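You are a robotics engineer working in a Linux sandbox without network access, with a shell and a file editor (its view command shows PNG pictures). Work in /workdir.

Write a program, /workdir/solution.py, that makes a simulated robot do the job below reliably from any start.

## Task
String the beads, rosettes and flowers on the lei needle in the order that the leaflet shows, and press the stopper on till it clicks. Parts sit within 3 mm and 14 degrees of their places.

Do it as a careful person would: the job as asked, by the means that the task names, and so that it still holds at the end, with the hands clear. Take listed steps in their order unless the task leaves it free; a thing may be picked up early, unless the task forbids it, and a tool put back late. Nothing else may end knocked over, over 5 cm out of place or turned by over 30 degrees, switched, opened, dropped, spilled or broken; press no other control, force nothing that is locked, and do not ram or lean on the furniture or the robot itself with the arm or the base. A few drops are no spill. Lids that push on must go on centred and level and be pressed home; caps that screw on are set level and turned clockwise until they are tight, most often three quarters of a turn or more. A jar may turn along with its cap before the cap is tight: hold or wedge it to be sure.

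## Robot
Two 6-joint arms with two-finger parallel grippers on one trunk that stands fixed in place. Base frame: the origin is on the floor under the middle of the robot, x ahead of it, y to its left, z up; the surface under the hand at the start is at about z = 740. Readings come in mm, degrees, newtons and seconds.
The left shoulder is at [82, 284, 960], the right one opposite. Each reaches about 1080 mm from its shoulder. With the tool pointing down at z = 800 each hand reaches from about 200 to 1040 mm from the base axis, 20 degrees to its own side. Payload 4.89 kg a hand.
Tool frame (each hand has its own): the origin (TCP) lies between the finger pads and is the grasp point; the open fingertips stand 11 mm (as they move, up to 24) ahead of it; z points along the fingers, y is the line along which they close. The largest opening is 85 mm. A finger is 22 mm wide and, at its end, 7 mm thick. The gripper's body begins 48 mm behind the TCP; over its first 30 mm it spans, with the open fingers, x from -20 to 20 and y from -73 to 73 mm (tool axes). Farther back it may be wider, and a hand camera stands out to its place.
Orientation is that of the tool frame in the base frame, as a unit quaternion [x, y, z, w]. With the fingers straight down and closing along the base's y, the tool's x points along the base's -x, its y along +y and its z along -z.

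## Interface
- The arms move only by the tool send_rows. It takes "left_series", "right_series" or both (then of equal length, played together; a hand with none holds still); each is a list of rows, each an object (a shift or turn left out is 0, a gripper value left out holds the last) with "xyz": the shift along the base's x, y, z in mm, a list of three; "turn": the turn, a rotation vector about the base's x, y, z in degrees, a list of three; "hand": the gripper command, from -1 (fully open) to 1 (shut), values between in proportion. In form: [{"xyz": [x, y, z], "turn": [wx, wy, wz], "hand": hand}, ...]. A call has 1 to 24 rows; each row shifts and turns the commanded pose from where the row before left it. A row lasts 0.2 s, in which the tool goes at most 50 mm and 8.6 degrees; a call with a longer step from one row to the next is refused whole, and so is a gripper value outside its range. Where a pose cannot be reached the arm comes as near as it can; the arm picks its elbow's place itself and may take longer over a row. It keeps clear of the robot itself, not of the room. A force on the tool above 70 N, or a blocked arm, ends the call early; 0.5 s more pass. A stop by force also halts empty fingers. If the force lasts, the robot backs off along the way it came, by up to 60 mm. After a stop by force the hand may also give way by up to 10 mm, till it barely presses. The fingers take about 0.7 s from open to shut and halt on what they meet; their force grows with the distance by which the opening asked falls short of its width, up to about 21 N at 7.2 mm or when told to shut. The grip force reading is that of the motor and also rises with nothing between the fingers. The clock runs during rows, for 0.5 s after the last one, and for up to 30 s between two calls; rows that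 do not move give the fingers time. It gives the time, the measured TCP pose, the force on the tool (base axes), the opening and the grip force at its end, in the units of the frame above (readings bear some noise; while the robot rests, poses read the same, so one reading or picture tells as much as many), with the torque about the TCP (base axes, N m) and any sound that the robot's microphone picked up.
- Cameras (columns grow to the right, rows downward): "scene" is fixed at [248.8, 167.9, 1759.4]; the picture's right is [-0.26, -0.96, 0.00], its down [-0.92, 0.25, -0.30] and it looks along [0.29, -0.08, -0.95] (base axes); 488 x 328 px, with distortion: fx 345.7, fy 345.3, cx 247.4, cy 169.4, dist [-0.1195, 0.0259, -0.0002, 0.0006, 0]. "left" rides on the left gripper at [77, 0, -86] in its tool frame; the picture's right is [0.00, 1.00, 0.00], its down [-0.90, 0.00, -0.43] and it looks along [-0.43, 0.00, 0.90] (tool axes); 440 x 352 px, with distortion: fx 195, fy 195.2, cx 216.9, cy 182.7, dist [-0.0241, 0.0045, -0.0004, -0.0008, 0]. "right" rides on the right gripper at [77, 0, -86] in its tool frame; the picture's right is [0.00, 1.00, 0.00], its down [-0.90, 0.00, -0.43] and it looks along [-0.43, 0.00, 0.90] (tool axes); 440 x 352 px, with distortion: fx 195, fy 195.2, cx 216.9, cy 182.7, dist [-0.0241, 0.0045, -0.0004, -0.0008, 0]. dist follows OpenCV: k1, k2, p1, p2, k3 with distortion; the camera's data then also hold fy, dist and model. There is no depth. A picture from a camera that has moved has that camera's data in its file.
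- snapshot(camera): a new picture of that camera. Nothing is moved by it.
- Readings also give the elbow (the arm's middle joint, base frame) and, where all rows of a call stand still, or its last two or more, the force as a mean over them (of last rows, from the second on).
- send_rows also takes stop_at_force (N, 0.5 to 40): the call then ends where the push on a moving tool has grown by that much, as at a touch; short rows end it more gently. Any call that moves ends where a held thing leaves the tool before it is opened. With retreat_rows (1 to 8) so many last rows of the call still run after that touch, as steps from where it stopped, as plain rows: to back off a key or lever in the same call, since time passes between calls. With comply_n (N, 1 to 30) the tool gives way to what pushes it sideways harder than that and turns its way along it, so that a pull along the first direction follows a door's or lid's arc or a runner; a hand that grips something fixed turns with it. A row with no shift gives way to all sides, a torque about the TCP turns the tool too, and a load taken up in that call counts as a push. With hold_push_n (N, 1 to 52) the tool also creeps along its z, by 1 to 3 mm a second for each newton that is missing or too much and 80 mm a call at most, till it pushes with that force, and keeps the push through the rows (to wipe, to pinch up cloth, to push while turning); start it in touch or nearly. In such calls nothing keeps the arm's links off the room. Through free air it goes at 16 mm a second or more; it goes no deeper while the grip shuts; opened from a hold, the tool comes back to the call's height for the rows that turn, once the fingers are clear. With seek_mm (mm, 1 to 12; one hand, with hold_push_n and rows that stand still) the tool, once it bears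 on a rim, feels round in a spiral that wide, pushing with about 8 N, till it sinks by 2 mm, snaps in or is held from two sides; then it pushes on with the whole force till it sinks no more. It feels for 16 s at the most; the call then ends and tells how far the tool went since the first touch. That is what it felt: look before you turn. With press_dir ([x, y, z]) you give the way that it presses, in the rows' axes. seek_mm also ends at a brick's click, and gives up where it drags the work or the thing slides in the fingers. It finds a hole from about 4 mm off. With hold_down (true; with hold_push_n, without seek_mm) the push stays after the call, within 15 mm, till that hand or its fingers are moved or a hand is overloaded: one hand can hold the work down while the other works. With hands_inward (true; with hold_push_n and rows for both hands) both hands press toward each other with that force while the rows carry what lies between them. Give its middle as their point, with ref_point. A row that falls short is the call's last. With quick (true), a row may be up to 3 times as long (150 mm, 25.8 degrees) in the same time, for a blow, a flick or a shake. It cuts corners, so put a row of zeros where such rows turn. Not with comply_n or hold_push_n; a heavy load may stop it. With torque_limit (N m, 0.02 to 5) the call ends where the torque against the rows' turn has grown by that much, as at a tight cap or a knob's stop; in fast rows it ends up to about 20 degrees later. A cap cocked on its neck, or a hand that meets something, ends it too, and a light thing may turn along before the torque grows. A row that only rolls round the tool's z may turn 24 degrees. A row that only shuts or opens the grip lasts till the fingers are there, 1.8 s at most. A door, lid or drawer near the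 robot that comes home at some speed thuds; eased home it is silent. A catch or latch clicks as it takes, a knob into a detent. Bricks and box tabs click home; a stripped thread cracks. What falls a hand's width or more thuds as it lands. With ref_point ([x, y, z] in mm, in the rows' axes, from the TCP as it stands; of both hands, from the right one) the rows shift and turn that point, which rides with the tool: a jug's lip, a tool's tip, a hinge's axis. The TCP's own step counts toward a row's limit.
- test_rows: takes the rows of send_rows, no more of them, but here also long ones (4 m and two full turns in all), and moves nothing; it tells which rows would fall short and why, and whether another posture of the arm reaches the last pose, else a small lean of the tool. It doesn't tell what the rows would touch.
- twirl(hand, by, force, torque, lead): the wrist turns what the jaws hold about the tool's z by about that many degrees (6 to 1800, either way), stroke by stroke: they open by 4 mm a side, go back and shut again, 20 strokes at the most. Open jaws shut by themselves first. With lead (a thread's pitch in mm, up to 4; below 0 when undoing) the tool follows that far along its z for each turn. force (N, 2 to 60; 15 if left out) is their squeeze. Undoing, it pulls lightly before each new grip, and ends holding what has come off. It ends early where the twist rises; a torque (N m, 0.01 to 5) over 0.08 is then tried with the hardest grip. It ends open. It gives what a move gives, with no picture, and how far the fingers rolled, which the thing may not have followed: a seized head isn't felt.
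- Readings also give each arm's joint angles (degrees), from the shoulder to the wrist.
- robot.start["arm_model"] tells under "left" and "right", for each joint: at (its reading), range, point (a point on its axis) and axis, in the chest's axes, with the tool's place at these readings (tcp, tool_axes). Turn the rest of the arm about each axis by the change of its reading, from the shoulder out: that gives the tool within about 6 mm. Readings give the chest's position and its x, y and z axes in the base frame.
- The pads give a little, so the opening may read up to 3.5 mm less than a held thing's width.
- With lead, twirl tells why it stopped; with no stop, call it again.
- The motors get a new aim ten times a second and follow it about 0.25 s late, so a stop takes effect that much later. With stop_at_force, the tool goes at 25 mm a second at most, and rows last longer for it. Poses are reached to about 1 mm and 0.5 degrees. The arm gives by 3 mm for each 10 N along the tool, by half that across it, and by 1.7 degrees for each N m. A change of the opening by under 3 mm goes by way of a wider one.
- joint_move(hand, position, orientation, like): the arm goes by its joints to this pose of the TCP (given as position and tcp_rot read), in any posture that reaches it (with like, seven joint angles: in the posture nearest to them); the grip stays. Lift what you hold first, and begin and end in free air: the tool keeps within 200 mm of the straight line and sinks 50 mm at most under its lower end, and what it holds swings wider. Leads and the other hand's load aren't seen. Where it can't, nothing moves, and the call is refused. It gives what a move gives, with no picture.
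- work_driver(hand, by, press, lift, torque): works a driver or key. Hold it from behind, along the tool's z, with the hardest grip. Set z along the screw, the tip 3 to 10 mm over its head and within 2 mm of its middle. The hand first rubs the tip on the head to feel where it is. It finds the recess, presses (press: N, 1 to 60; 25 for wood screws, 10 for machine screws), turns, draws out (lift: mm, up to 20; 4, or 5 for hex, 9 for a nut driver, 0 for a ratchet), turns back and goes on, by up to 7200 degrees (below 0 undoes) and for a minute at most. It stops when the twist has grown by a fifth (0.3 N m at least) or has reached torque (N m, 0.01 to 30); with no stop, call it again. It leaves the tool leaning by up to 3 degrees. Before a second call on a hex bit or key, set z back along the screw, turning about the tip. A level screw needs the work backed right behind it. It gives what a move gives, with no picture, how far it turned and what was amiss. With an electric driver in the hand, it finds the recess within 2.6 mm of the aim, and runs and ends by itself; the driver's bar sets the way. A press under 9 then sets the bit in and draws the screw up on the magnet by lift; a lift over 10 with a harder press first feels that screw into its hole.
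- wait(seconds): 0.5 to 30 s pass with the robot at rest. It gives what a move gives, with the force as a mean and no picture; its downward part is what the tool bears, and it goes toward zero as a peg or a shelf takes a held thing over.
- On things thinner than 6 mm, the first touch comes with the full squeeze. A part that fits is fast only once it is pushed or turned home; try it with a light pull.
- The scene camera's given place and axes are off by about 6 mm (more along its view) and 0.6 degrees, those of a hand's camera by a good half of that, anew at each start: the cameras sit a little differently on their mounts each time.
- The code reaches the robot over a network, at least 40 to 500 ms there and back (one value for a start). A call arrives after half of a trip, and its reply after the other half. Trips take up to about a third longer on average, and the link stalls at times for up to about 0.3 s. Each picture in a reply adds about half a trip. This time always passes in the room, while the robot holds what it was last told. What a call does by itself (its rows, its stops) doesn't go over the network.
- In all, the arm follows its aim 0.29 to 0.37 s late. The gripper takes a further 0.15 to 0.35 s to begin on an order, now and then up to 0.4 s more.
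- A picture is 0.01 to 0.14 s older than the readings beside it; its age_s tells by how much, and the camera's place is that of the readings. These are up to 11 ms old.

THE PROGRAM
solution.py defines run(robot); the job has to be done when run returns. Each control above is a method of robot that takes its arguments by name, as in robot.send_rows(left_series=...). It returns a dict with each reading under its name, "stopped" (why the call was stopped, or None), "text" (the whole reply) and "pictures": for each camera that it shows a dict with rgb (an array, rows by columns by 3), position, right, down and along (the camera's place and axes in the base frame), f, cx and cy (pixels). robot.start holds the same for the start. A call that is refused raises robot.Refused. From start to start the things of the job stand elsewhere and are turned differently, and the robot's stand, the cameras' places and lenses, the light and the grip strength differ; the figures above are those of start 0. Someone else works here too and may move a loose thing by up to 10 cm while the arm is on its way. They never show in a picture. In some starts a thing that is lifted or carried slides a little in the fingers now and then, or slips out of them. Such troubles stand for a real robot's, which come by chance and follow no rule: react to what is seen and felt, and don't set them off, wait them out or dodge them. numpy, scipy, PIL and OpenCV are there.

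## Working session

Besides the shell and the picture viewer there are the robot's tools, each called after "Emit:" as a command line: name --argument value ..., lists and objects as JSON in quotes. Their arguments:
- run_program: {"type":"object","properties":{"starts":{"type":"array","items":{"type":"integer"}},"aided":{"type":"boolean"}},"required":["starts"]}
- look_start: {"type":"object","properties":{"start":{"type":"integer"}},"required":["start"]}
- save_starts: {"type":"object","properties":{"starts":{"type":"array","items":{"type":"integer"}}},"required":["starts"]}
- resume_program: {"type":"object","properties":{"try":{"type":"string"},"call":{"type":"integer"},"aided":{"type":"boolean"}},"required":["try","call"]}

Start 0 reads:
clock: 0.0
left_position: [565.1, 367.8, 1026.0]
left_tcp_rot: [0.0, 1.0, 0.0, 0.0]
left_contact_force: [-0.3, -0.2, 0.1]
left_moment: [-0.01, 0.01, -0.01]
left_grip_width: 85.0
left_grip_force: 0.0
left_joint angles: [-9.4, 2.1, 0.0, 105.2, 107.3, 90.0, -9.4]
left_elbow: [75.5, 417.7, 1386.3]
right_position: [550.5, -104.7, 1092.8]
right_tcp_rot: [0.0, 1.0, 0.001, 0.001]
right_contact_force: [0.7, 0.7, 0.1]
right_moment: [0.02, 0.01, 0.0]
right_grip_width: 85.4
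right_grip_force: 0.1
right_joint angles: [19.4, 10.5, 0.0, 85.8, 96.4, 89.9, 19.4]
right_elbow: [131.3, -387.9, 1377.0]
chest position: [-0.1, 0.0, 959.8]
chest axes: [[1.0, 0.0004, 0.0], [-0.0004, 1.0, 0.0], [0.0, 0.0, 1.0]]
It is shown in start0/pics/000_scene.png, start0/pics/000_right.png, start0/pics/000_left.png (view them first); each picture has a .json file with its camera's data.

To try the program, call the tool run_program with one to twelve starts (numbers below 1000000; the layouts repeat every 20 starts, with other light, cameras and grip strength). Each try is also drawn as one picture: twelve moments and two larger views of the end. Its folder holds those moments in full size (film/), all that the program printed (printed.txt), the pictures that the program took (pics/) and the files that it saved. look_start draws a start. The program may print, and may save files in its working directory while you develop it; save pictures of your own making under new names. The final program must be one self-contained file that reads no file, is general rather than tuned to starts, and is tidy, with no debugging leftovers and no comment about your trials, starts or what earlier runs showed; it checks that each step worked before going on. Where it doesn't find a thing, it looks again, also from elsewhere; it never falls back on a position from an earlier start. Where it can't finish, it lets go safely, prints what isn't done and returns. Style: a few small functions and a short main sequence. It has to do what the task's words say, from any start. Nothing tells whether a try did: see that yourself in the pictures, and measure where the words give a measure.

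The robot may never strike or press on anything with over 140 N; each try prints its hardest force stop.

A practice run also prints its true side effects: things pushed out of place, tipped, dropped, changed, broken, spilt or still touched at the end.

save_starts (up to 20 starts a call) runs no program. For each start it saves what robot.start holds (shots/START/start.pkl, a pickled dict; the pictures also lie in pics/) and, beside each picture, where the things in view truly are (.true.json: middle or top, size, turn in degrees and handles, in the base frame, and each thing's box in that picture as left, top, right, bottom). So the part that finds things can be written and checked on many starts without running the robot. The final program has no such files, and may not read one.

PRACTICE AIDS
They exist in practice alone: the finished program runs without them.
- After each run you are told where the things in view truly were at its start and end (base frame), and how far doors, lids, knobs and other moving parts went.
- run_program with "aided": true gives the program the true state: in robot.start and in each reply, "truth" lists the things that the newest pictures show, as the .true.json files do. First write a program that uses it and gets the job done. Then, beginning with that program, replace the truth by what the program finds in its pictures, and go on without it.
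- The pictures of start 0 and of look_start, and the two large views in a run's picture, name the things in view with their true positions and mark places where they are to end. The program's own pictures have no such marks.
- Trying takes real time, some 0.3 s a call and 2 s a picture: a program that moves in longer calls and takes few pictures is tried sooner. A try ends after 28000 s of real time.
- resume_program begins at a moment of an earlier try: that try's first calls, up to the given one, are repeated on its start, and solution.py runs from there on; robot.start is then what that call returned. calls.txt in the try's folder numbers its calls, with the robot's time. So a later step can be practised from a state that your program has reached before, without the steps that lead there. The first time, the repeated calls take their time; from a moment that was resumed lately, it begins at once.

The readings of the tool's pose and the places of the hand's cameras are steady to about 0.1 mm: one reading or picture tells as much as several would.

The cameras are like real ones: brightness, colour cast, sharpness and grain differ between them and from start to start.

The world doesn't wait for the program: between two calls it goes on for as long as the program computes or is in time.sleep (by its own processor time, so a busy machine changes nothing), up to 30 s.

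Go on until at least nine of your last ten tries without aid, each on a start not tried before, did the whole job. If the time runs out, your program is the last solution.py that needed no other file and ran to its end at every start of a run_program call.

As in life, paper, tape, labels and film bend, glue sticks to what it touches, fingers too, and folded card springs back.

```bash
cd /workdir; ls -laR . | head -50; cat start0/pics/*.json; nproc; free -g; python3 -c "import cv2, numpy, scipy; print(cv2.__version__, numpy.__version__, scipy.__version__)"; pip list 2>/dev/null
```

```text
.:
total 16
drwxr-xr-x  4 agent agent 4096 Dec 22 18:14 .
drwxr-xr-x 22 root  root  4096 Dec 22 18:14 ..
drwxr-xr-x  2 agent agent 4096 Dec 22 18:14 pics
drwxr-xr-x  3 agent agent 4096 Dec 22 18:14 start0

./pics:
total 8
drwxr-xr-x 2 agent agent 4096 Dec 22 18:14 .
drwxr-xr-x 4 agent agent 4096 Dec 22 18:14 ..

./start0:
total 12
drwxr-xr-x 3 agent agent 4096 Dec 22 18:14 .
drwxr-xr-x 4 agent agent 4096 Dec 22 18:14 ..
drwxr-xr-x 2 agent agent 4096 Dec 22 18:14 pics

./start0/pics:
total 716
drwxr-xr-x 2 agent agent   4096 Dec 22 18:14 .
drwxr-xr-x 3 agent agent   4096 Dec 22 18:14 ..
-rw-r--r-- 1 agent agent    272 Jan  1  1970 000_left.json
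-rw-r--r-- 1 agent agent 214446 Jan  1  1970 000_left.png
-rw-r--r-- 1 agent agent    275 Jan  1  1970 000_right.json
-rw-r--r-- 1 agent agent 238618 Jan  1  1970 000_right.png
-rw-r--r-- 1 agent agent    273 Jan  1  1970 000_scene.json
-rw-r--r-- 1 agent agent 252646 Jan  1  1970 000_scene.png
{"position": [488.7, 369.0, 1111.5], "right": [-0.0003, 1.0, 0.001], "down": [0.9025, -0.0002, 0.4307], "along": [0.4307, 0.001, -0.9025], "f": 195.0, "cx": 216.9, "cy": 182.7, "fy": 195.2, "dist": [-0.0241, 0.0045, -0.0004, -0.0008, 0], "model": "radial", "age_s": 0.039}{"position": [472.7, -104.9, 1179.2], "right": [-0.0002, 1.0, 0.0023], "down": [0.9021, -0.0009, 0.4314], "along": [0.4314, 0.0022, -0.9021], "f": 195.0, "cx": 216.9, "cy": 182.7, "fy": 195.2, "dist": [-0.0241, 0.0045, -0.0004, -0.0008, 0], "model": "radial", "age_s": 0.021}{"position": [248.8, 167.9, 1759.4], "right": [-0.2622, -0.965, 0.0], "down": [-0.9203, 0.25, -0.3008], "along": [0.2903, -0.0789, -0.9537], "f": 345.7, "cx": 247.4, "cy": 169.4, "fy": 345.3, "dist": [-0.1195, 0.0259, -0.0002, 0.0006, 0], "model": "radial", "age_s": 0.066}2
               total        used        free      shared  buff/cache   available
Mem:               3           0           3           0           0           3
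Swap:              0           0           0
4.12.0 2.3.5 1.16.1
```

View /workdir/start0/pics/000_scene.png

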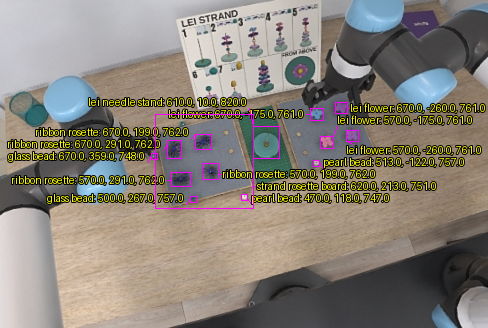

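View /workdir/start0/pics/000_right.png

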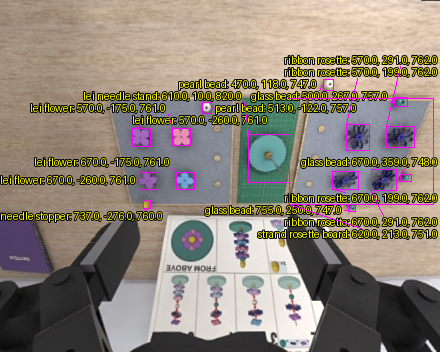

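View /workdir/start0/pics/000_left.png

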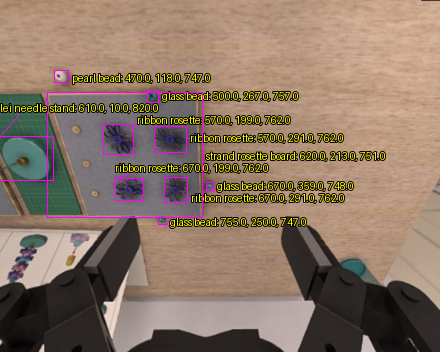

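Emit:
save_starts --starts '[0,1,2,3,4,5,6,7,8,9,10,11,12,13,14,15,16,17,18,19]'

```text
shots/0: start.pkl, pics/000_scene.true.json, pics/000_right.true.json, pics/000_left.true.json
shots/1: start.pkl, pics/000_scene.true.json, pics/000_right.true.json, pics/000_left.true.json
shots/2: start.pkl, pics/000_scene.true.json, pics/000_right.true.json, pics/000_left.true.json
shots/3: start.pkl, pics/000_scene.true.json, pics/000_right.true.json, pics/000_left.true.json
shots/4: start.pkl, pics/000_scene.true.json, pics/000_right.true.json, pics/000_left.true.json
shots/5: start.pkl, pics/000_scene.true.json, pics/000_right.true.json, pics/000_left.true.json
shots/6: start.pkl, pics/000_scene.true.json, pics/000_right.true.json, pics/000_left.true.json
shots/7: start.pkl, pics/000_scene.true.json, pics/000_right.true.json, pics/000_left.true.json
shots/8: start.pkl, pics/000_scene.true.json, pics/000_right.true.json, pics/000_left.true.json
shots/9: start.pkl, pics/000_scene.true.json, pics/000_right.true.json, pics/000_left.true.json
shots/10: start.pkl, pics/000_scene.true.json, pics/000_right.true.json, pics/000_left.true.json
shots/11: start.pkl, pics/000_scene.true.json, pics/000_right.true.json, pics/000_left.true.json
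shots/12: start.pkl, pics/000_scene.true.json, pics/000_right.true.json, pics/000_left.true.json
shots/13: start.pkl, pics/000_scene.true.json, pics/000_right.true.json, pics/000_left.true.json
shots/14: start.pkl, pics/000_scene.true.json, pics/000_right.true.json, pics/000_left.true.json
shots/15: start.pkl, pics/000_scene.true.json, pics/000_right.true.json, pics/000_left.true.json
shots/16: start.pkl, pics/000_scene.true.json, pics/000_right.true.json, pics/000_left.true.json
shots/17: start.pkl, pics/000_scene.true.json, pics/000_right.true.json, pics/000_left.true.json
shots/18: start.pkl, pics/000_scene.true.json, pics/000_right.true.json, pics/000_left.true.json
shots/19: start.pkl, pics/000_scene.true.json, pics/000_right.true.json, pics/000_left.true.json
```

Emit:
look_start --start 1

```text
clock: 0.0
left_position: [591.3, 370.6, 1058.4]
left_tcp_rot: [0.0, 1.0, 0.0, 0.0]
left_contact_force: [0.3, -0.6, -0.1]
left_moment: [-0.02, -0.01, 0.01]
left_grip_width: 85.2
left_grip_force: 0.0
left_joint angles: [-9.2, 4.5, 0.0, 97.8, 102.3, 90.0, -9.2]
left_elbow: [92.5, 420.8, 1384.0]
right_position: [542.8, -140.3, 1067.1]
right_tcp_rot: [0.0, 1.0, 0.0, 0.0]
right_contact_force: [0.7, 0.2, -0.8]
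right_moment: [0.0, -0.02, 0.0]
right_grip_width: 85.0
right_grip_force: 0.0
right_joint angles: [16.2, 7.6, 0.0, 93.0, 100.6, 90.0, 16.2]
right_elbow: [115.5, -396.0, 1381.7]
chest position: [0.1, 0.0, 960.0]
chest axes: [[1.0, 0.0, 0.0], [0.0, 1.0, 0.0], [0.0, 0.0, 1.0]]
pictures: runs/002_start1/pics/000_scene.png, runs/002_start1/pics/000_right.png, runs/002_start1/pics/000_left.png
```

```bash
cd /workdir; ls -R shots/0 runs; for f in shots/0/pics/*.true.json; do echo $f; cat $f; echo; done; python3 -c "
import pickle
d=pickle.load(open('shots/0/start.pkl','rb'))
for k,v in d.items():
    if k!='pictures': print(k, repr(v))
for k,v in d['pictures'].items(): print(k, {a:(b if a!='rgb' else b.shape) for a,b in v.items()})
"
```

```text
runs:
002_start1

runs/002_start1:
pics

runs/002_start1/pics:
000_left.json
000_left.png
000_right.json
000_right.png
000_scene.json
000_scene.png

shots/0:
pics
start.pkl

shots/0/pics:
000_left.json
000_left.png
000_left.true.json
000_right.json
000_right.png
000_right.true.json
000_scene.json
000_scene.png
000_scene.true.json
shots/0/pics/000_left.true.json
{"time_s": 0.0, "things": [{"name": "glass bead", "centre": [755.0, 250.0, 747.0], "size": [18.0, 18.0, 14.0], "yaw": -38.0, "tilt": 0, "foot_top_z": [740.0, 754.0], "box": [158, 217, 166, 224]}, {"name": "ribbon rosette", "centre": [670.0, 199.0, 762.0], "size": [57.0, 42.0, 6.0], "yaw": -73.0, "tilt": 0, "foot_top_z": [759.0, 765.0], "box": [115, 178, 143, 200]}, {"name": "lei flower", "centre": [570.0, -260.0, 761.0], "size": [42.0, 42.0, 5.0], "yaw": -56.0, "tilt": 0, "foot_top_z": [759.0, 764.0]}, {"name": "pearl bead", "centre": [513.0, -122.0, 757.0], "size": [18.0, 18.0, 14.0], "yaw": 63.0, "tilt": 0, "foot_top_z": [750.0, 764.0]}, {"name": "ribbon rosette", "centre": [670.0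, 291.0, 762.0], "size": [57.0, 42.0, 6.0], "yaw": -22.0, "tilt": 0, "foot_top_z": [759.0, 765.0], "box": [164, 177, 187, 202]}, {"name": "lei flower", "centre": [670.0, -175.0, 761.0], "size": [42.0, 42.0, 5.0], "yaw": -5.0, "tilt": 0, "foot_top_z": [759.0, 764.0]}, {"name": "glass bead", "centre": [500.0, 267.0, 757.0], "size": [18.0, 18.0, 14.0], "yaw": -78.0, "tilt": 0, "foot_top_z": [750.0, 764.0], "box": [147, 90, 158, 102]}, {"name": "ribbon rosette", "centre": [570.0, 199.0, 762.0], "size": [57.0, 42.0, 6.0], "yaw": 29.0, "tilt": 0, "foot_top_z": [759.0, 765.0], "box": [103, 124, 133, 154]}, {"name": "lei flower", "centre": [570.0, -175.0, 761.0], "size": [42.0, 42.0, 5.0], "yaw": 46.0, "tilt": 0, "foot_top_z": [759.0, 764.0]}, {"name": "pearl bead", "centre": [470.0, 118.0, 747.0], "size": [18.0, 18.0, 14.0], "yaw": -109.0, "tilt": 0, "foot_top_z": [740.0, 754.0], "box": [54, 70, 68, 82]}, {"name": "ribbon rosette", "centre": [570.0, 291.0, 762.0], "size": [57.0, 42.0, 6.0], "yaw": 80.0, "tilt": 0, "foot_top_z": [759.0, 765.0], "box": [154, 126, 186, 152]}, {"name": "lei flower", "centre": [670.0, -260.0, 761.0], "size": [42.0, 42.0, 5.0], "yaw": 97.0, "tilt": 0, "foot_top_z": [759.0, 764.0]}, {"name": "glass bead", "centre": [670.0, 359.0, 748.0], "size": [18.0, 18.0, 14.0], "yaw": 173.0, "tilt": 90, "foot_top_z": [737.0, 760.0], "box": [206, 182, 213, 190]}, {"name": "needle stopper", "centre": [737.0, -276.0, 760.0], "size": [16.0, 16.0, 20.0], "yaw": -40.0, "tilt": 0, "foot_top_z": [750.0, 770.0]}, {"name": "strand rosette board", "centre": [620.0, 213.0, 751.0], "size": [255.0, 250.0, 22.0], "yaw": -90.0, "tilt": 0, "foot_top_z": [740.0, 762.0], "box": [47, 92, 202, 217]}, {"name": "lei needle stand", "centre": [610.0, 10.0, 820.0], "size": [84.0, 84.0, 153.0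], "yaw": -90.0, "tilt": 0, "foot_top_z": [743.0, 896.0], "box": [-14, 136, 53, 180]}]}
shots/0/pics/000_right.true.json
{"time_s": 0.0, "things": [{"name": "glass bead", "centre": [755.0, 250.0, 747.0], "size": [18.0, 18.0, 14.0], "yaw": -38.0, "tilt": 0, "foot_top_z": [740.0, 754.0], "box": [348, 204, 355, 211]}, {"name": "ribbon rosette", "centre": [670.0, 199.0, 762.0], "size": [57.0, 42.0, 6.0], "yaw": -73.0, "tilt": 0, "foot_top_z": [759.0, 765.0], "box": [332, 171, 358, 189]}, {"name": "lei flower", "centre": [570.0, -260.0, 761.0], "size": [42.0, 42.0, 5.0], "yaw": -56.0, "tilt": 0, "foot_top_z": [759.0, 764.0], "box": [132, 128, 150, 146]}, {"name": "pearl bead", "centre": [513.0, -122.0, 757.0], "size": [18.0, 18.0, 14.0], "yaw": 63.0, "tilt": 0, "foot_top_z": [750.0, 764.0], "box": [202, 102, 211, 113]}, {"name": "ribbon rosette", "centre": [670.0, 291.0, 762.0], "size": [57.0, 42.0, 6.0], "yaw": -22.0, "tilt": 0, "foot_top_z": [759.0, 765.0], "box": [371, 169, 396, 190]}, {"name": "lei flower", "centre": [670.0, -175.0, 761.0], "size": [42.0, 42.0, 5.0], "yaw": -5.0, "tilt": 0, "foot_top_z": [759.0, 764.0], "box": [176, 172, 194, 189]}, {"name": "glass bead", "centre": [500.0, 267.0, 757.0], "size": [18.0, 18.0, 14.0], "yaw": -78.0, "tilt": 0, "foot_top_z": [750.0, 764.0], "box": [394, 97, 407, 106]}, {"name": "ribbon rosette", "centre": [570.0, 199.0, 762.0], "size": [57.0, 42.0, 6.0], "yaw": 29.0, "tilt": 0, "foot_top_z": [759.0, 765.0], "box": [346, 124, 369, 150]}, {"name": "lei flower", "centre": [570.0, -175.0, 761.0], "size": [42.0, 42.0, 5.0], "yaw": 46.0, "tilt": 0, "foot_top_z": [759.0, 764.0], "box": [172, 128, 190, 145]}, {"name": "pearl bead", "centre": [470.0, 118.0, 747.0], "size": [18.0, 18.0, 14.0], "yaw": -109.0, "tilt": 0, "foot_top_z": [740.0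, 754.0], "box": [323, 79, 333, 90]}, {"name": "ribbon rosette", "centre": [570.0, 291.0, 762.0], "size": [57.0, 42.0, 6.0], "yaw": 80.0, "tilt": 0, "foot_top_z": [759.0, 765.0], "box": [386, 126, 414, 147]}, {"name": "lei flower", "centre": [670.0, -260.0, 761.0], "size": [42.0, 42.0, 5.0], "yaw": 97.0, "tilt": 0, "foot_top_z": [759.0, 764.0], "box": [139, 172, 157, 189]}, {"name": "glass bead", "centre": [670.0, 359.0, 748.0], "size": [18.0, 18.0, 14.0], "yaw": 173.0, "tilt": 90, "foot_top_z": [737.0, 760.0], "box": [400, 174, 411, 181]}, {"name": "needle stopper", "centre": [737.0, -276.0, 760.0], "size": [16.0, 16.0, 20.0], "yaw": -40.0, "tilt": 0, "foot_top_z": [750.0, 770.0], "box": [143, 200, 150, 208]}, {"name": "strand rosette board", "centre": [620.0, 213.0, 751.0], "size": [255.0, 250.0, 22.0], "yaw": -90.0, "tilt": 0, "foot_top_z": [740.0, 762.0], "box": [289, 98, 433, 204]}, {"name": "lei needle stand", "centre": [610.0, 10.0, 820.0], "size": [84.0, 84.0, 153.0], "yaw": -90.0, "tilt": 0, "foot_top_z": [743.0, 896.0], "box": [248, 134, 289, 182]}]}
shots/0/pics/000_scene.true.json
{"time_s": 0.0, "things": [{"name": "glass bead", "centre": [755.0, 250.0, 747.0], "size": [18.0, 18.0, 14.0], "yaw": -38.0, "tilt": 0, "foot_top_z": [740.0, 754.0]}, {"name": "ribbon rosette", "centre": [670.0, 199.0, 762.0], "size": [57.0, 42.0, 6.0], "yaw": -73.0, "tilt": 0, "foot_top_z": [759.0, 765.0], "box": [195, 134, 211, 149]}, {"name": "lei flower", "centre": [570.0, -260.0, 761.0], "size": [42.0, 42.0, 5.0], "yaw": -56.0, "tilt": 0, "foot_top_z": [759.0, 764.0], "box": [346, 130, 358, 141]}, {"name": "pearl bead", "centre": [513.0, -122.0, 757.0], "size": [18.0, 18.0, 14.0], "yaw": 63.0, "tilt": 0, "foot_top_z": [750.0, 764.0], "box": [313, 160, 319, 166]}, {"name": "ribbon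 rosette", "centre": [670.0, 291.0, 762.0], "size": [57.0, 42.0, 6.0], "yaw": -22.0, "tilt": 0, "foot_top_z": [759.0, 765.0], "box": [167, 140, 181, 158]}, {"name": "lei flower", "centre": [670.0, -175.0, 761.0], "size": [42.0, 42.0, 5.0], "yaw": -5.0, "tilt": 0, "foot_top_z": [759.0, 764.0], "box": [310, 108, 323, 120]}, {"name": "glass bead", "centre": [500.0, 267.0, 757.0], "size": [18.0, 18.0, 14.0], "yaw": -78.0, "tilt": 0, "foot_top_z": [750.0, 764.0], "box": [190, 196, 196, 202]}, {"name": "ribbon rosette", "centre": [570.0, 199.0, 762.0], "size": [57.0, 42.0, 6.0], "yaw": 29.0, "tilt": 0, "foot_top_z": [759.0, 765.0], "box": [202, 163, 218, 179]}, {"name": "lei flower", "centre": [570.0, -175.0, 761.0], "size": [42.0, 42.0, 5.0], "yaw": 46.0, "tilt": 0, "foot_top_z": [759.0, 764.0], "box": [320, 136, 333, 148]}, {"name": "pearl bead", "centre": [470.0, 118.0, 747.0], "size": [18.0, 18.0, 14.0], "yaw": -109.0, "tilt": 0, "foot_top_z": [740.0, 754.0], "box": [241, 194, 247, 200]}, {"name": "ribbon rosette", "centre": [570.0, 291.0, 762.0], "size": [57.0, 42.0, 6.0], "yaw": 80.0, "tilt": 0, "foot_top_z": [759.0, 765.0], "box": [171, 172, 190, 186]}, {"name": "lei flower", "centre": [670.0, -260.0, 761.0], "size": [42.0, 42.0, 5.0], "yaw": 97.0, "tilt": 0, "foot_top_z": [759.0, 764.0], "box": [335, 102, 347, 113]}, {"name": "glass bead", "centre": [670.0, 359.0, 748.0], "size": [18.0, 18.0, 14.0], "yaw": 173.0, "tilt": 90, "foot_top_z": [737.0, 760.0], "box": [151, 153, 157, 159]}, {"name": "needle stopper", "centre": [737.0, -276.0, 760.0], "size": [16.0, 16.0, 20.0], "yaw": -40.0, "tilt": 0, "foot_top_z": [750.0, 770.0]}, {"name": "strand rosette board", "centre": [620.0, 213.0, 751.0], "size": [255.0, 250.0, 22.0], "yaw": -90.0, "tilt": 0, "foot_top_z": [740.0, 762.0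], "box": [155, 114, 253, 208]}, {"name": "lei needle stand", "centre": [610.0, 10.0, 820.0], "size": [84.0, 84.0, 153.0], "yaw": -90.0, "tilt": 0, "foot_top_z": [743.0, 896.0], "box": [253, 126, 279, 158]}]}
stopped None
text 'clock: 0.0\nleft_position: [565.1, 367.8, 1026.0]\nleft_tcp_rot: [0.0, 1.0, 0.0, 0.0]\nleft_contact_force: [-0.3, -0.2, 0.1]\nleft_moment: [-0.01, 0.01, -0.01]\nleft_grip_width: 85.0\nleft_grip_force: 0.0\nleft_joint angles: [-9.4, 2.1, 0.0, 105.2, 107.3, 90.0, -9.4]\nleft_elbow: [75.5, 417.7, 1386.3]\nright_position: [550.5, -104.7, 1092.8]\nright_tcp_rot: [0.0, 1.0, 0.001, 0.001]\nright_contact_force: [0.7, 0.7, 0.1]\nright_moment: [0.02, 0.01, 0.0]\nright_grip_width: 85.4\nright_grip_force: 0.1\nright_joint angles: [19.4, 10.5, 0.0, 85.8, 96.4, 89.9, 19.4]\nright_elbow: [131.3, -387.9, 1377.0]\nchest position: [-0.1, 0.0, 959.8]\nchest axes: [[1.0, 0.0004, 0.0], [-0.0004, 1.0, 0.0], [0.0, 0.0, 1.0]]'
clock 0.0
left_position [565.1, 367.8, 1026.0]
left_tcp_rot [0.0, 1.0, 0.0, 0.0]
left_contact_force [-0.3, -0.2, 0.1]
left_moment [-0.01, 0.01, -0.01]
left_grip_width 85.0
left_grip_force 0.0
left_joint angles [-9.4, 2.1, 0.0, 105.2, 107.3, 90.0, -9.4]
left_elbow [75.5, 417.7, 1386.3]
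right_position [550.5, -104.7, 1092.8]
right_tcp_rot [0.0, 1.0, 0.001, 0.001]
right_contact_force [0.7, 0.7, 0.1]
right_moment [0.02, 0.01, 0.0]
right_grip_width 85.4
right_grip_force 0.1
right_joint angles [19.4, 10.5, 0.0, 85.8, 96.4, 89.9, 19.4]
right_elbow [131.3, -387.9, 1377.0]
chest position [-0.1, 0.0, 959.8]
chest axes [[1.0, 0.0004, 0.0], [-0.0004, 1.0, 0.0], [0.0, 0.0, 1.0]]
arm_model {'left': {'at': [-9.38, 2.12, 0.0, 105.22, 107.34, 90.0, -9.36], 'range': [[-170.0, 170.0], [-95.0, 112.0], [0.0, 0.0], [2.0, 164.0], [-66.0, 273.0], [-170.0, 170.0], [-175.0, 175.0]], 'point': [[60.0, 420.0, 0.0], [82.5, 283.8, 0.0], [82.5, 283.8, 0.0], [76.7, 415.7, 424.7], [445.9, 476.7, 307.9], [466.6, 351.4, 307.9], [565.2, 367.7, 207.9]], 'axis': [[0.0, 0.0, -1.0], [-0.163, 0.9866, 0.0], [0.0, 0.0, 0.0], [-0.163, 0.9866, 0.0], [0.163, -0.9866, 0.0], [0.9866, 0.163, 0.0], [0.0, 0.0, 1.0]], 'slides': [False, False, False, False, False, False, False], 'tcp': [565.2, 367.7, 65.9], 'tool_axes': [[-1.0, -0.0004, 0.0], [-0.0004, 1.0, 0.0], [0.0, 0.0, -1.0]]}, 'right': {'at': [19.41, 10.5, 0.0, 85.85, 96.42, 89.94, 19.41], 'range': [[-170.0, 170.0], [-95.0, 112.0], [0.0, 0.0], [2.0, 164.0], [-66.0, 273.0], [-170.0, 170.0], [-175.0, 175.0]], 'point': [[60.0, -420.0, 0.0], [14.1, -289.8, 0.0], [14.1, -289.8, 0.0], [130.7, -387.7, 417.9], [498.2, -258.2, 374.6], [456.0, -138.4, 374.6], [550.4, -105.1, 274.7]], 'axis': [[0.0, 0.0, 1.0], [-0.3323, 0.9432, 0.0], [0.0, 0.0, 0.0], [-0.3323, 0.9432, 0.0], [0.3323, -0.9432, 0.0], [-0.9432, -0.3323, -0.0013], [0.0009, 0.0014, -1.0]], 'slides': [False, False, False, False, False, False, False], 'tcp': [550.5, -104.9, 132.6], 'tool_axes': [[-1.0, 0.0, -0.0009], [0.0, 1.0, 0.0014], [0.0009, 0.0014, -1.0]]}}
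scene {'position': array([ 248.8,  167.9, 1759.4]), 'right': array([-0.2622, -0.965 ,  0.    ]), 'down': array([-0.9203,  0.25  , -0.3008]), 'along': array([ 0.2903, -0.0789, -0.9537]), 'f': 345.7, 'cx': 247.4, 'cy': 169.4, 'fy': 345.3, 'dist': array([-0.1195,  0.0259, -0.0002,  0.0006,  0.    ]), 'model': 'radial', 'age_s': 0.066, 'rgb': (328, 488, 3)}
right {'position': array([ 472.7, -104.9, 1179.2]), 'right': array([-2.0e-04,  1.0e+00,  2.3e-03]), 'down': array([ 9.021e-01, -9.000e-04,  4.314e-01]), 'along': array([ 0.4314,  0.0022, -0.9021]), 'f': 195.0, 'cx': 216.9, 'cy': 182.7, 'fy': 195.2, 'dist': array([-0.0241,  0.0045, -0.0004, -0.0008,  0.    ]), 'model': 'radial', 'age_s': 0.021, 'rgb': (352, 440, 3)}
left {'position': array([ 488.7,  369. , 1111.5]), 'right': array([-3.e-04,  1.e+00,  1.e-03]), 'down': array([ 9.025e-01, -2.000e-04,  4.307e-01]), 'along': array([ 0.4307,  0.001 , -0.9025]), 'f': 195.0, 'cx': 216.9, 'cy': 182.7, 'fy': 195.2, 'dist': array([-0.0241,  0.0045, -0.0004, -0.0008,  0.    ]), 'model': 'radial', 'age_s': 0.039, 'rgb': (352, 440, 3)}
```

View /workdir/runs/002_start1/pics/000_scene.png

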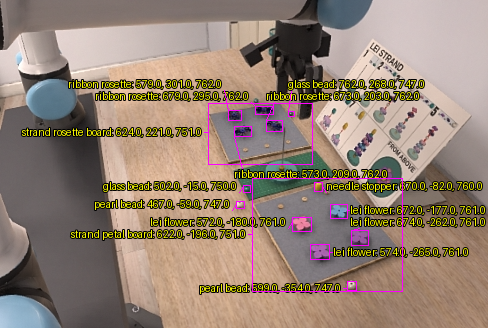

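```bash
cd /workdir; mkdir -p tmp; cat > tmp/mont.py <<'E'
import cv2, numpy as np, pickle, json
for cam in ['scene','right','left']:
  for part in range(2):
    ims=[]
    for s in range(part*10,part*10+10):
        d=pickle.load(open(f'shots/{s}/start.pkl','rb'))
        im=d['pictures'][cam]['rgb'][:,:,::-1].copy()
        im=cv2.resize(im,(488,352))
        cv2.putText(im,str(s),(5,20),0,0.7,(0,0,255),2)
        ims.append(im)
    ims+= [np.zeros_like(ims[0])]*2
    cv2.imwrite(f'tmp/m_{cam}{part}.png',np.vstack([np.hstack(ims[i*4:i*4+4]) for i in range(3)]))
for s in range(20):
    d=pickle.load(open(f'shots/{s}/start.pkl','rb'))
    th={}
    for cam in ['scene','right','left']:
        for t in json.load(open(f'shots/{s}/pics/000_{cam}.true.json'))['things']:
            th[(t['name'],tuple(t['centre']))]=t
    print('---',s,d['left_position'],d['right_position'],[ (c,d['pictures'][c]['rgb'].shape, d['pictures'][c]['f']) for c in d['pictures']], d['pictures']['scene']['position'])
    print('; '.join(f"{k[0].replace('ribbon ','').replace('lei ','').replace('strand ','')} {[int(x) for x in k[1]]} y{int(t['yaw'])}"+(f" t{t['tilt']}" if t['tilt'] else '') for k,t in sorted(th.items())))
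E
python3 tmp/mont.py
```

```text
--- 0 [565.1, 367.8, 1026.0] [550.5, -104.7, 1092.8] [('scene', (328, 488, 3), 345.7), ('right', (352, 440, 3), 195.0), ('left', (352, 440, 3), 195.0)] [ 248.8  167.9 1759.4]
glass bead [500, 267, 757] y-78; glass bead [670, 359, 748] y173 t90; glass bead [755, 250, 747] y-38; flower [570, -260, 761] y-56; flower [570, -175, 761] y46; flower [670, -260, 761] y97; flower [670, -175, 761] y-5; needle stand [610, 10, 820] y-90; needle stopper [737, -276, 760] y-40; pearl bead [470, 118, 747] y-109; pearl bead [513, -122, 757] y63; rosette [570, 199, 762] y29; rosette [570, 291, 762] y80; rosette [670, 199, 762] y-73; rosette [670, 291, 762] y-22; rosette board [620, 213, 751] y-90
--- 1 [591.3, 370.6, 1058.4] [542.8, -140.3, 1067.1] [('scene', (328, 488, 3), 384.1), ('right', (352, 440, 3), 195.0), ('left', (352, 440, 3), 195.0)] [ 250.9 -676.6 1423.5]
glass bead [502, -15, 750] y-106; glass bead [686, 383, 747] y172; glass bead [762, 268, 747] y-96; flower [572, -180, 761] y47; flower [574, -265, 761] y-55; flower [672, -177, 761] y-4; flower [674, -262, 761] y98; needle stopper [670, -82, 760] y37; pearl bead [467, -59, 747] y166; pearl bead [599, -354, 747] y-79; rosette [573, 209, 762] y26; rosette [579, 301, 762] y77; rosette [673, 203, 762] y-76; rosette [679, 295, 762] y-25; petal board [622, -196, 751] y-89; rosette board [624, 221, 751] y-93
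--- 2 [571.4, 392.6, 1086.7] [656.5, -208.6, 1035.6] [('scene', (328, 488, 3), 404.9), ('right', (352, 440, 3), 195.0), ('left', (352, 440, 3), 195.0)] [ 532.2  777.1 1383.3]
glass bead [832, 33, 750] y-38; glass bead [856, 86, 757] y-83; glass bead [906, 312, 748] y-77 t90; flower [711, -266, 761] y-60; flower [717, -182, 761] y42; flower [811, -273, 761] y93; flower [817, -188, 761] y-9; needle stand [760, 10, 820] y-90; needle stopper [851, -109, 761] y104 t9; pearl bead [607, 84, 747] y-178; pearl bead [691, 5, 750] y-18; rosette [720, 198, 762] y29; rosette [720, 290, 762] y80; rosette [820, 198, 762] y-73; rosette [820, 290, 762] y-22; petal board [766, -202, 751] y-94
--- 3 [533.6, 274.7, 1074.8] [565.4, -184.2, 1026.4] [('scene', (328, 488, 3), 404.6), ('right', (352, 440, 3), 195.0), ('left', (352, 440, 3), 195.0)] [  37.2 -512.8 1378.6]
glass bead [420, 345, 747] y105 t180; glass bead [451, 168, 750] y-33; glass bead [483, 114, 750] y-92; flower [520, -161, 761] y-56; flower [520, -76, 761] y46; flower [620, -161, 761] y97; flower [620, -76, 761] y-5; needle stopper [422, 206, 750] y13; pearl bead [417, -151, 748] y-79 t123; pearl bead [610, -246, 747] y65; rosette [520, 299, 762] y29; rosette [520, 391, 762] y80; rosette [620, 298, 762] y-73; rosette [620, 390, 762] y-22; petal board [570, -93, 751] y-90; rosette board [570, 313, 751] y-90
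--- 4 [654.0, 305.0, 1086.5] [560.6, -226.0, 1025.6] [('scene', (328, 488, 3), 404.6), ('right', (352, 440, 3), 195.0), ('left', (352, 440, 3), 195.0)] [ 230.5  713.  1462.8]
glass bead [614, 388, 747] y-170; glass bead [755, 275, 747] y145; glass bead [757, 127, 748] y100 t90; flower [570, -261, 761] y-56; flower [570, -176, 761] y46; flower [670, -261, 761] y97; flower [670, -176, 762] y-5; needle stopper [464, -17, 750] y-70; pearl bead [485, -303, 747] y143; pearl bead [711, -57, 749] y154 t17; rosette [570, 199, 762] y29; rosette [570, 291, 762] y80; rosette [670, 199, 762] y-73; rosette [670, 291, 762] y-22; petal board [620, -193, 751] y-90; rosette board [620, 213, 751] y-90
--- 5 [566.3, 517.0, 1088.2] [557.0, -63.3, 1007.0] [('scene', (328, 488, 3), 404.6), ('right', (352, 440, 3), 195.0), ('left', (352, 440, 3), 195.0)] [  29.2  858.3 1251.7]
glass bead [436, 260, 749] y-122 t25; glass bead [488, 102, 750] y-92; glass bead [610, 440, 747] y10; flower [520, -210, 761] y-56; flower [520, -125, 761] y46; flower [620, -210, 761] y97; flower [620, -125, 761] y-5; needle stand [560, 60, 820] y-90; needle stopper [539, -23, 760] y-80; pearl bead [411, 165, 747] y128; pearl bead [645, 9, 750] y59; rosette [520, 249, 762] y29; rosette [520, 341, 762] y80; rosette [620, 248, 762] y-73; rosette [620, 341, 762] y-22; petal board [570, -143, 751] y-90
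--- 6 [518.2, 214.2, 1068.7] [562.6, -338.6, 1007.8] [('scene', (328, 488, 3), 335.0), ('right', (352, 440, 3), 195.0), ('left', (352, 440, 3), 195.0)] [ 416.   -17.6 1736.8]
glass bead [562, 47, 747] y34; glass bead [587, -45, 747] y-76; glass bead [804, 64, 757] y-171; flower [670, -310, 761] y-56; flower [670, -225, 761] y46; flower [770, -310, 761] y97; flower [770, -225, 761] y-5; needle stopper [829, -78, 753] y166; pearl bead [562, -159, 747] y54; pearl bead [816, -162, 757] y126; rosette [670, 149, 762] y29; rosette [670, 241, 762] y80; rosette [770, 149, 762] y-73; rosette [770, 241, 762] y-22; petal board [720, -243, 751] y-90; rosette board [720, 163, 751] y-90
--- 7 [586.5, 289.3, 1035.4] [618.8, -201.3, 1047.3] [('scene', (328, 488, 3), 375.9), ('right', (352, 440, 3), 195.0), ('left', (352, 440, 3), 195.0)] [ 566.3  825.4 1354.1]
glass bead [636, 373, 747] y118; glass bead [869, 181, 757] y-172; glass bead [878, 106, 750] y-175; flower [720, -211, 761] y-56; flower [720, -126, 761] y46; flower [820, -211, 761] y97; flower [820, -126, 761] y-5; needle stopper [635, 25, 750] y-154; pearl bead [853, 5, 750] y-8; pearl bead [903, -101, 749] y-176 t64; rosette [720, 248, 762] y29; rosette [720, 340, 762] y80; rosette [820, 248, 762] y-73; rosette [820, 340, 762] y-22; petal board [770, -143, 751] y-90; rosette board [770, 263, 751] y-90
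--- 8 [514.1, 223.3, 1003.9] [604.2, -177.0, 1087.2] [('scene', (328, 488, 3), 404.6), ('right', (352, 440, 3), 195.0), ('left', (352, 440, 3), 195.0)] [ 252.1  751.8 1410.3]
glass bead [576, 132, 750] y112; glass bead [777, 168, 750] y60; glass bead [835, 318, 748] y57 t123; flower [620, -161, 761] y-56; flower [620, -76, 761] y46; flower [720, -161, 761] y97; flower [720, -76, 761] y-5; needle stand [660, 110, 820] y-90; needle stopper [740, 142, 753] y69; pearl bead [530, -200, 747] y-85; pearl bead [788, -119, 757] y167; rosette [620, 299, 762] y29; rosette [620, 391, 762] y80; rosette [720, 298, 762] y-73; rosette [720, 390, 762] y-22; rosette board [670, 313, 751] y-90
--- 9 [650.0, 29.0, 1010.7] [540.9, -444.2, 1057.7] [('scene', (328, 488, 3), 404.6), ('right', (352, 440, 3), 195.0), ('left', (352, 440, 3), 195.0)] [  138.3 -1049.   1556. ]
glass bead [506, -191, 747] y10; glass bead [507, 40, 747] y38; glass bead [741, -93, 750] y-105; flower [620, -361, 761] y-56; flower [620, -276, 761] y46; flower [720, -361, 761] y97; flower [720, -276, 761] y-5; needle stand [660, -90, 820] y-90; needle stopper [575, -157, 752] y-160 t14; pearl bead [533, -267, 747] y125; pearl bead [676, -448, 747] y-111; rosette [620, 99, 762] y29; rosette [620, 191, 762] y80; rosette [720, 98, 762] y-73; rosette [720, 190, 762] y-22; rosette board [670, 113, 751] y-90
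--- 10 [578.3, 438.5, 1038.6] [591.5, -75.7, 992.2] [('scene', (328, 488, 3), 390.3), ('right', (352, 440, 3), 195.0), ('left', (352, 440, 3), 195.0)] [ 114.2 -605.2 1404.7]
glass bead [469, 135, 747] y92; glass bead [518, 308, 747] y54; glass bead [653, 309, 747] y-71; flower [570, -310, 761] y-56; flower [570, -225, 761] y46; flower [670, -310, 761] y97; flower [670, -225, 761] y-5; needle stand [610, -40, 820] y-90; needle stopper [477, -345, 750] y-144; pearl bead [482, -4, 747] y44; pearl bead [636, -116, 757] y121; rosette [570, 149, 762] y29; rosette [570, 241, 762] y80; rosette [670, 148, 762] y-73; rosette [670, 240, 762] y-22; cutting mat [620, -40, 741] y-90
--- 11 [511.1, 230.2, 1079.6] [526.2, -192.3, 1072.4] [('scene', (328, 488, 3), 404.6), ('right', (352, 440, 3), 195.0), ('left', (352, 440, 3), 195.0)] [ 460.   -15.1 1732.1]
glass bead [559, 77, 747] y103; glass bead [798, 68, 750] y164; glass bead [845, 77, 749] y120 t43; flower [670, -261, 761] y-56; flower [670, -176, 761] y46; flower [770, -261, 761] y97; flower [770, -176, 761] y-5; needle stopper [561, -43, 750] y36; pearl bead [753, -359, 747] y52; pearl bead [819, 12, 750] y126; rosette [670, 199, 762] y29; rosette [670, 291, 762] y80; rosette [770, 199, 762] y-73; rosette [770, 291, 762] y-22; petal board [720, -193, 751] y-90; rosette board [720, 213, 751] y-90
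--- 12 [528.2, 187.3, 1053.8] [710.5, -313.0, 989.6] [('scene', (328, 488, 3), 404.6), ('right', (352, 440, 3), 195.0), ('left', (352, 440, 3), 195.0)] [ 363.4  695.2 1388.8]
glass bead [719, 332, 747] y31; glass bead [773, -3, 750] y174; glass bead [804, 128, 749] y-158 t72; flower [620, -310, 761] y-56; flower [620, -225, 761] y46; flower [720, -310, 761] y97; flower [720, -225, 761] y-5; needle stopper [784, -317, 760] y78; pearl bead [572, -92, 750] y-135; pearl bead [787, -278, 757] y50; rosette [620, 149, 762] y29; rosette [620, 241, 762] y80; rosette [720, 149, 762] y-73; rosette [720, 241, 762] y-22; petal board [670, -243, 751] y-90; rosette board [670, 163, 751] y-90
--- 13 [543.3, 259.0, 1041.0] [675.6, -214.1, 991.0] [('scene', (328, 488, 3), 387.1), ('right', (352, 440, 3), 195.0), ('left', (352, 440, 3), 195.0)] [ 197.8  691.1 1067.6]
glass bead [624, 238, 747] y-123; glass bead [868, 43, 757] y178; glass bead [871, 317, 747] y-71; flower [720, -311, 761] y-56; flower [720, -226, 761] y46; flower [820, -311, 761] y97; flower [820, -226, 761] y-5; needle stand [760, -40, 820] y-90; needle stopper [652, -313, 760] y70; pearl bead [688, -405, 747] y33; pearl bead [883, -41, 750] y121; rosette [720, 148, 762] y29; rosette [720, 240, 762] y80; rosette [820, 148, 762] y-73; rosette [820, 240, 762] y-22; petal board [770, -243, 751] y-90
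--- 14 [653.6, 243.9, 993.4] [662.6, -439.6, 1077.0] [('scene', (328, 488, 3), 403.9), ('right', (352, 440, 3), 195.0), ('left', (352, 440, 3), 195.0)] [ 301.4 -531.3 1618.9]
glass bead [459, -87, 747] y-178; glass bead [485, 76, 747] y-74; glass bead [734, 125, 757] y96; flower [570, -310, 761] y-56; flower [570, -225, 761] y46; flower [670, -310, 761] y97; flower [670, -225, 761] y-5; needle stand [610, -40, 820] y-90; needle stopper [627, -392, 748] y8 t90; pearl bead [480, -243, 747] y5; pearl bead [737, -236, 757] y-70; rosette [570, 149, 762] y29; rosette [570, 241, 762] y80; rosette [670, 149, 762] y-73; rosette [670, 241, 762] y-22; rosette board [620, 163, 751] y-90
--- 15 [572.8, 222.0, 1060.1] [591.5, -154.3, 1038.9] [('scene', (328, 488, 3), 404.6), ('right', (352, 440, 3), 195.0), ('left', (352, 440, 3), 195.0)] [ 180.9 -586.3 1360.8]
glass bead [567, -50, 747] y25 t180; glass bead [598, 147, 757] y28; glass bead [673, 334, 747] y60; flower [670, -310, 761] y-56; flower [670, -225, 761] y46; flower [770, -310, 761] y97; flower [770, -225, 761] y-5; needle stand [710, -40, 820] y-90; needle stopper [567, -117, 750] y147; pearl bead [614, 11, 750] y-176; pearl bead [636, -167, 757] y-61; rosette [670, 148, 762] y29; rosette [670, 241, 762] y80; rosette [770, 148, 762] y-73; rosette [770, 240, 762] y-22; petal board [720, -243, 751] y-90
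--- 16 [532.3, 314.1, 1025.5] [549.5, -110.7, 1022.4] [('scene', (328, 488, 3), 324.1), ('right', (352, 440, 3), 195.0), ('left', (352, 440, 3), 195.0)] [ 445.5  176.1 1747.7]
glass bead [570, 258, 747] y-160; glass bead [615, 381, 757] y36; glass bead [837, 276, 757] y149; flower [670, -211, 761] y-56; flower [670, -126, 761] y46; flower [770, -211, 761] y97; flower [770, -126, 761] y-5; needle stopper [868, -91, 748] y54 t90; pearl bead [566, -177, 747] y156; pearl bead [826, 89, 750] y131; rosette [670, 249, 762] y29; rosette [670, 341, 762] y80; rosette [770, 249, 762] y-73; rosette [770, 341, 762] y-22; petal board [720, -143, 751] y-90; rosette board [720, 263, 751] y-90
--- 17 [515.7, 219.9, 1028.2] [602.2, -189.5, 1071.6] [('scene', (328, 488, 3), 404.6), ('right', (352, 440, 3), 195.0), ('left', (352, 440, 3), 195.0)] [  78.7 -591.5 1412.8]
glass bead [422, 244, 747] y119 t180; glass bead [565, 372, 747] y88; glass bead [664, 27, 750] y-1; flower [520, -261, 761] y-56; flower [520, -176, 761] y46; flower [620, -261, 761] y97; flower [620, -176, 761] y-5; needle stopper [670, -214, 760] y58; pearl bead [659, -31, 750] y-86; pearl bead [690, -303, 757] y-85; rosette [520, 199, 762] y29; rosette [520, 291, 762] y80; rosette [620, 198, 762] y-73; rosette [620, 290, 762] y-22; petal board [570, -193, 751] y-90; rosette board [570, 213, 751] y-90
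--- 18 [542.4, 141.5, 1004.6] [586.3, -289.4, 1052.8] [('scene', (328, 488, 3), 327.9), ('right', (352, 440, 3), 195.0), ('left', (352, 440, 3), 195.0)] [ 385.2 -140.5 1738.5]
glass bead [647, 27, 748] y-68 t14; glass bead [786, -55, 750] y36; glass bead [837, 112, 757] y-173; flower [670, -311, 761] y-56; flower [670, -226, 761] y46; flower [770, -311, 761] y97; flower [770, -226, 761] y-5; needle stopper [601, -320, 760] y162; pearl bead [567, -226, 747] y133 t180; pearl bead [839, -328, 757] y-127; rosette [670, 149, 762] y29; rosette [670, 241, 762] y80; rosette [770, 149, 762] y-73; rosette [770, 241, 762] y-22; petal board [720, -243, 751] y-90; rosette board [720, 163, 751] y-90
--- 19 [695.6, 391.0, 1002.9] [569.9, -201.9, 1025.4] [('scene', (328, 488, 3), 360.3), ('right', (352, 440, 3), 195.0), ('left', (352, 440, 3), 195.0)] [ 481.2   -3.6 1780.2]
glass bead [621, 138, 748] y139 t123; glass bead [664, 316, 757] y-30; glass bead [824, 101, 757] y-31; flower [720, -260, 761] y-56; flower [720, -175, 761] y46; flower [820, -260, 761] y97; flower [820, -175, 761] y-5; needle stopper [831, -126, 760] y-19; pearl bead [662, -197, 757] y-149; pearl bead [891, -39, 750] y-31; rosette [720, 198, 762] y29; rosette [720, 290, 762] y80; rosette [820, 198, 762] y-73; rosette [820, 290, 762] y-22; petal board [770, -193, 751] y-90; rosette board [770, 213, 751] y-90
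```

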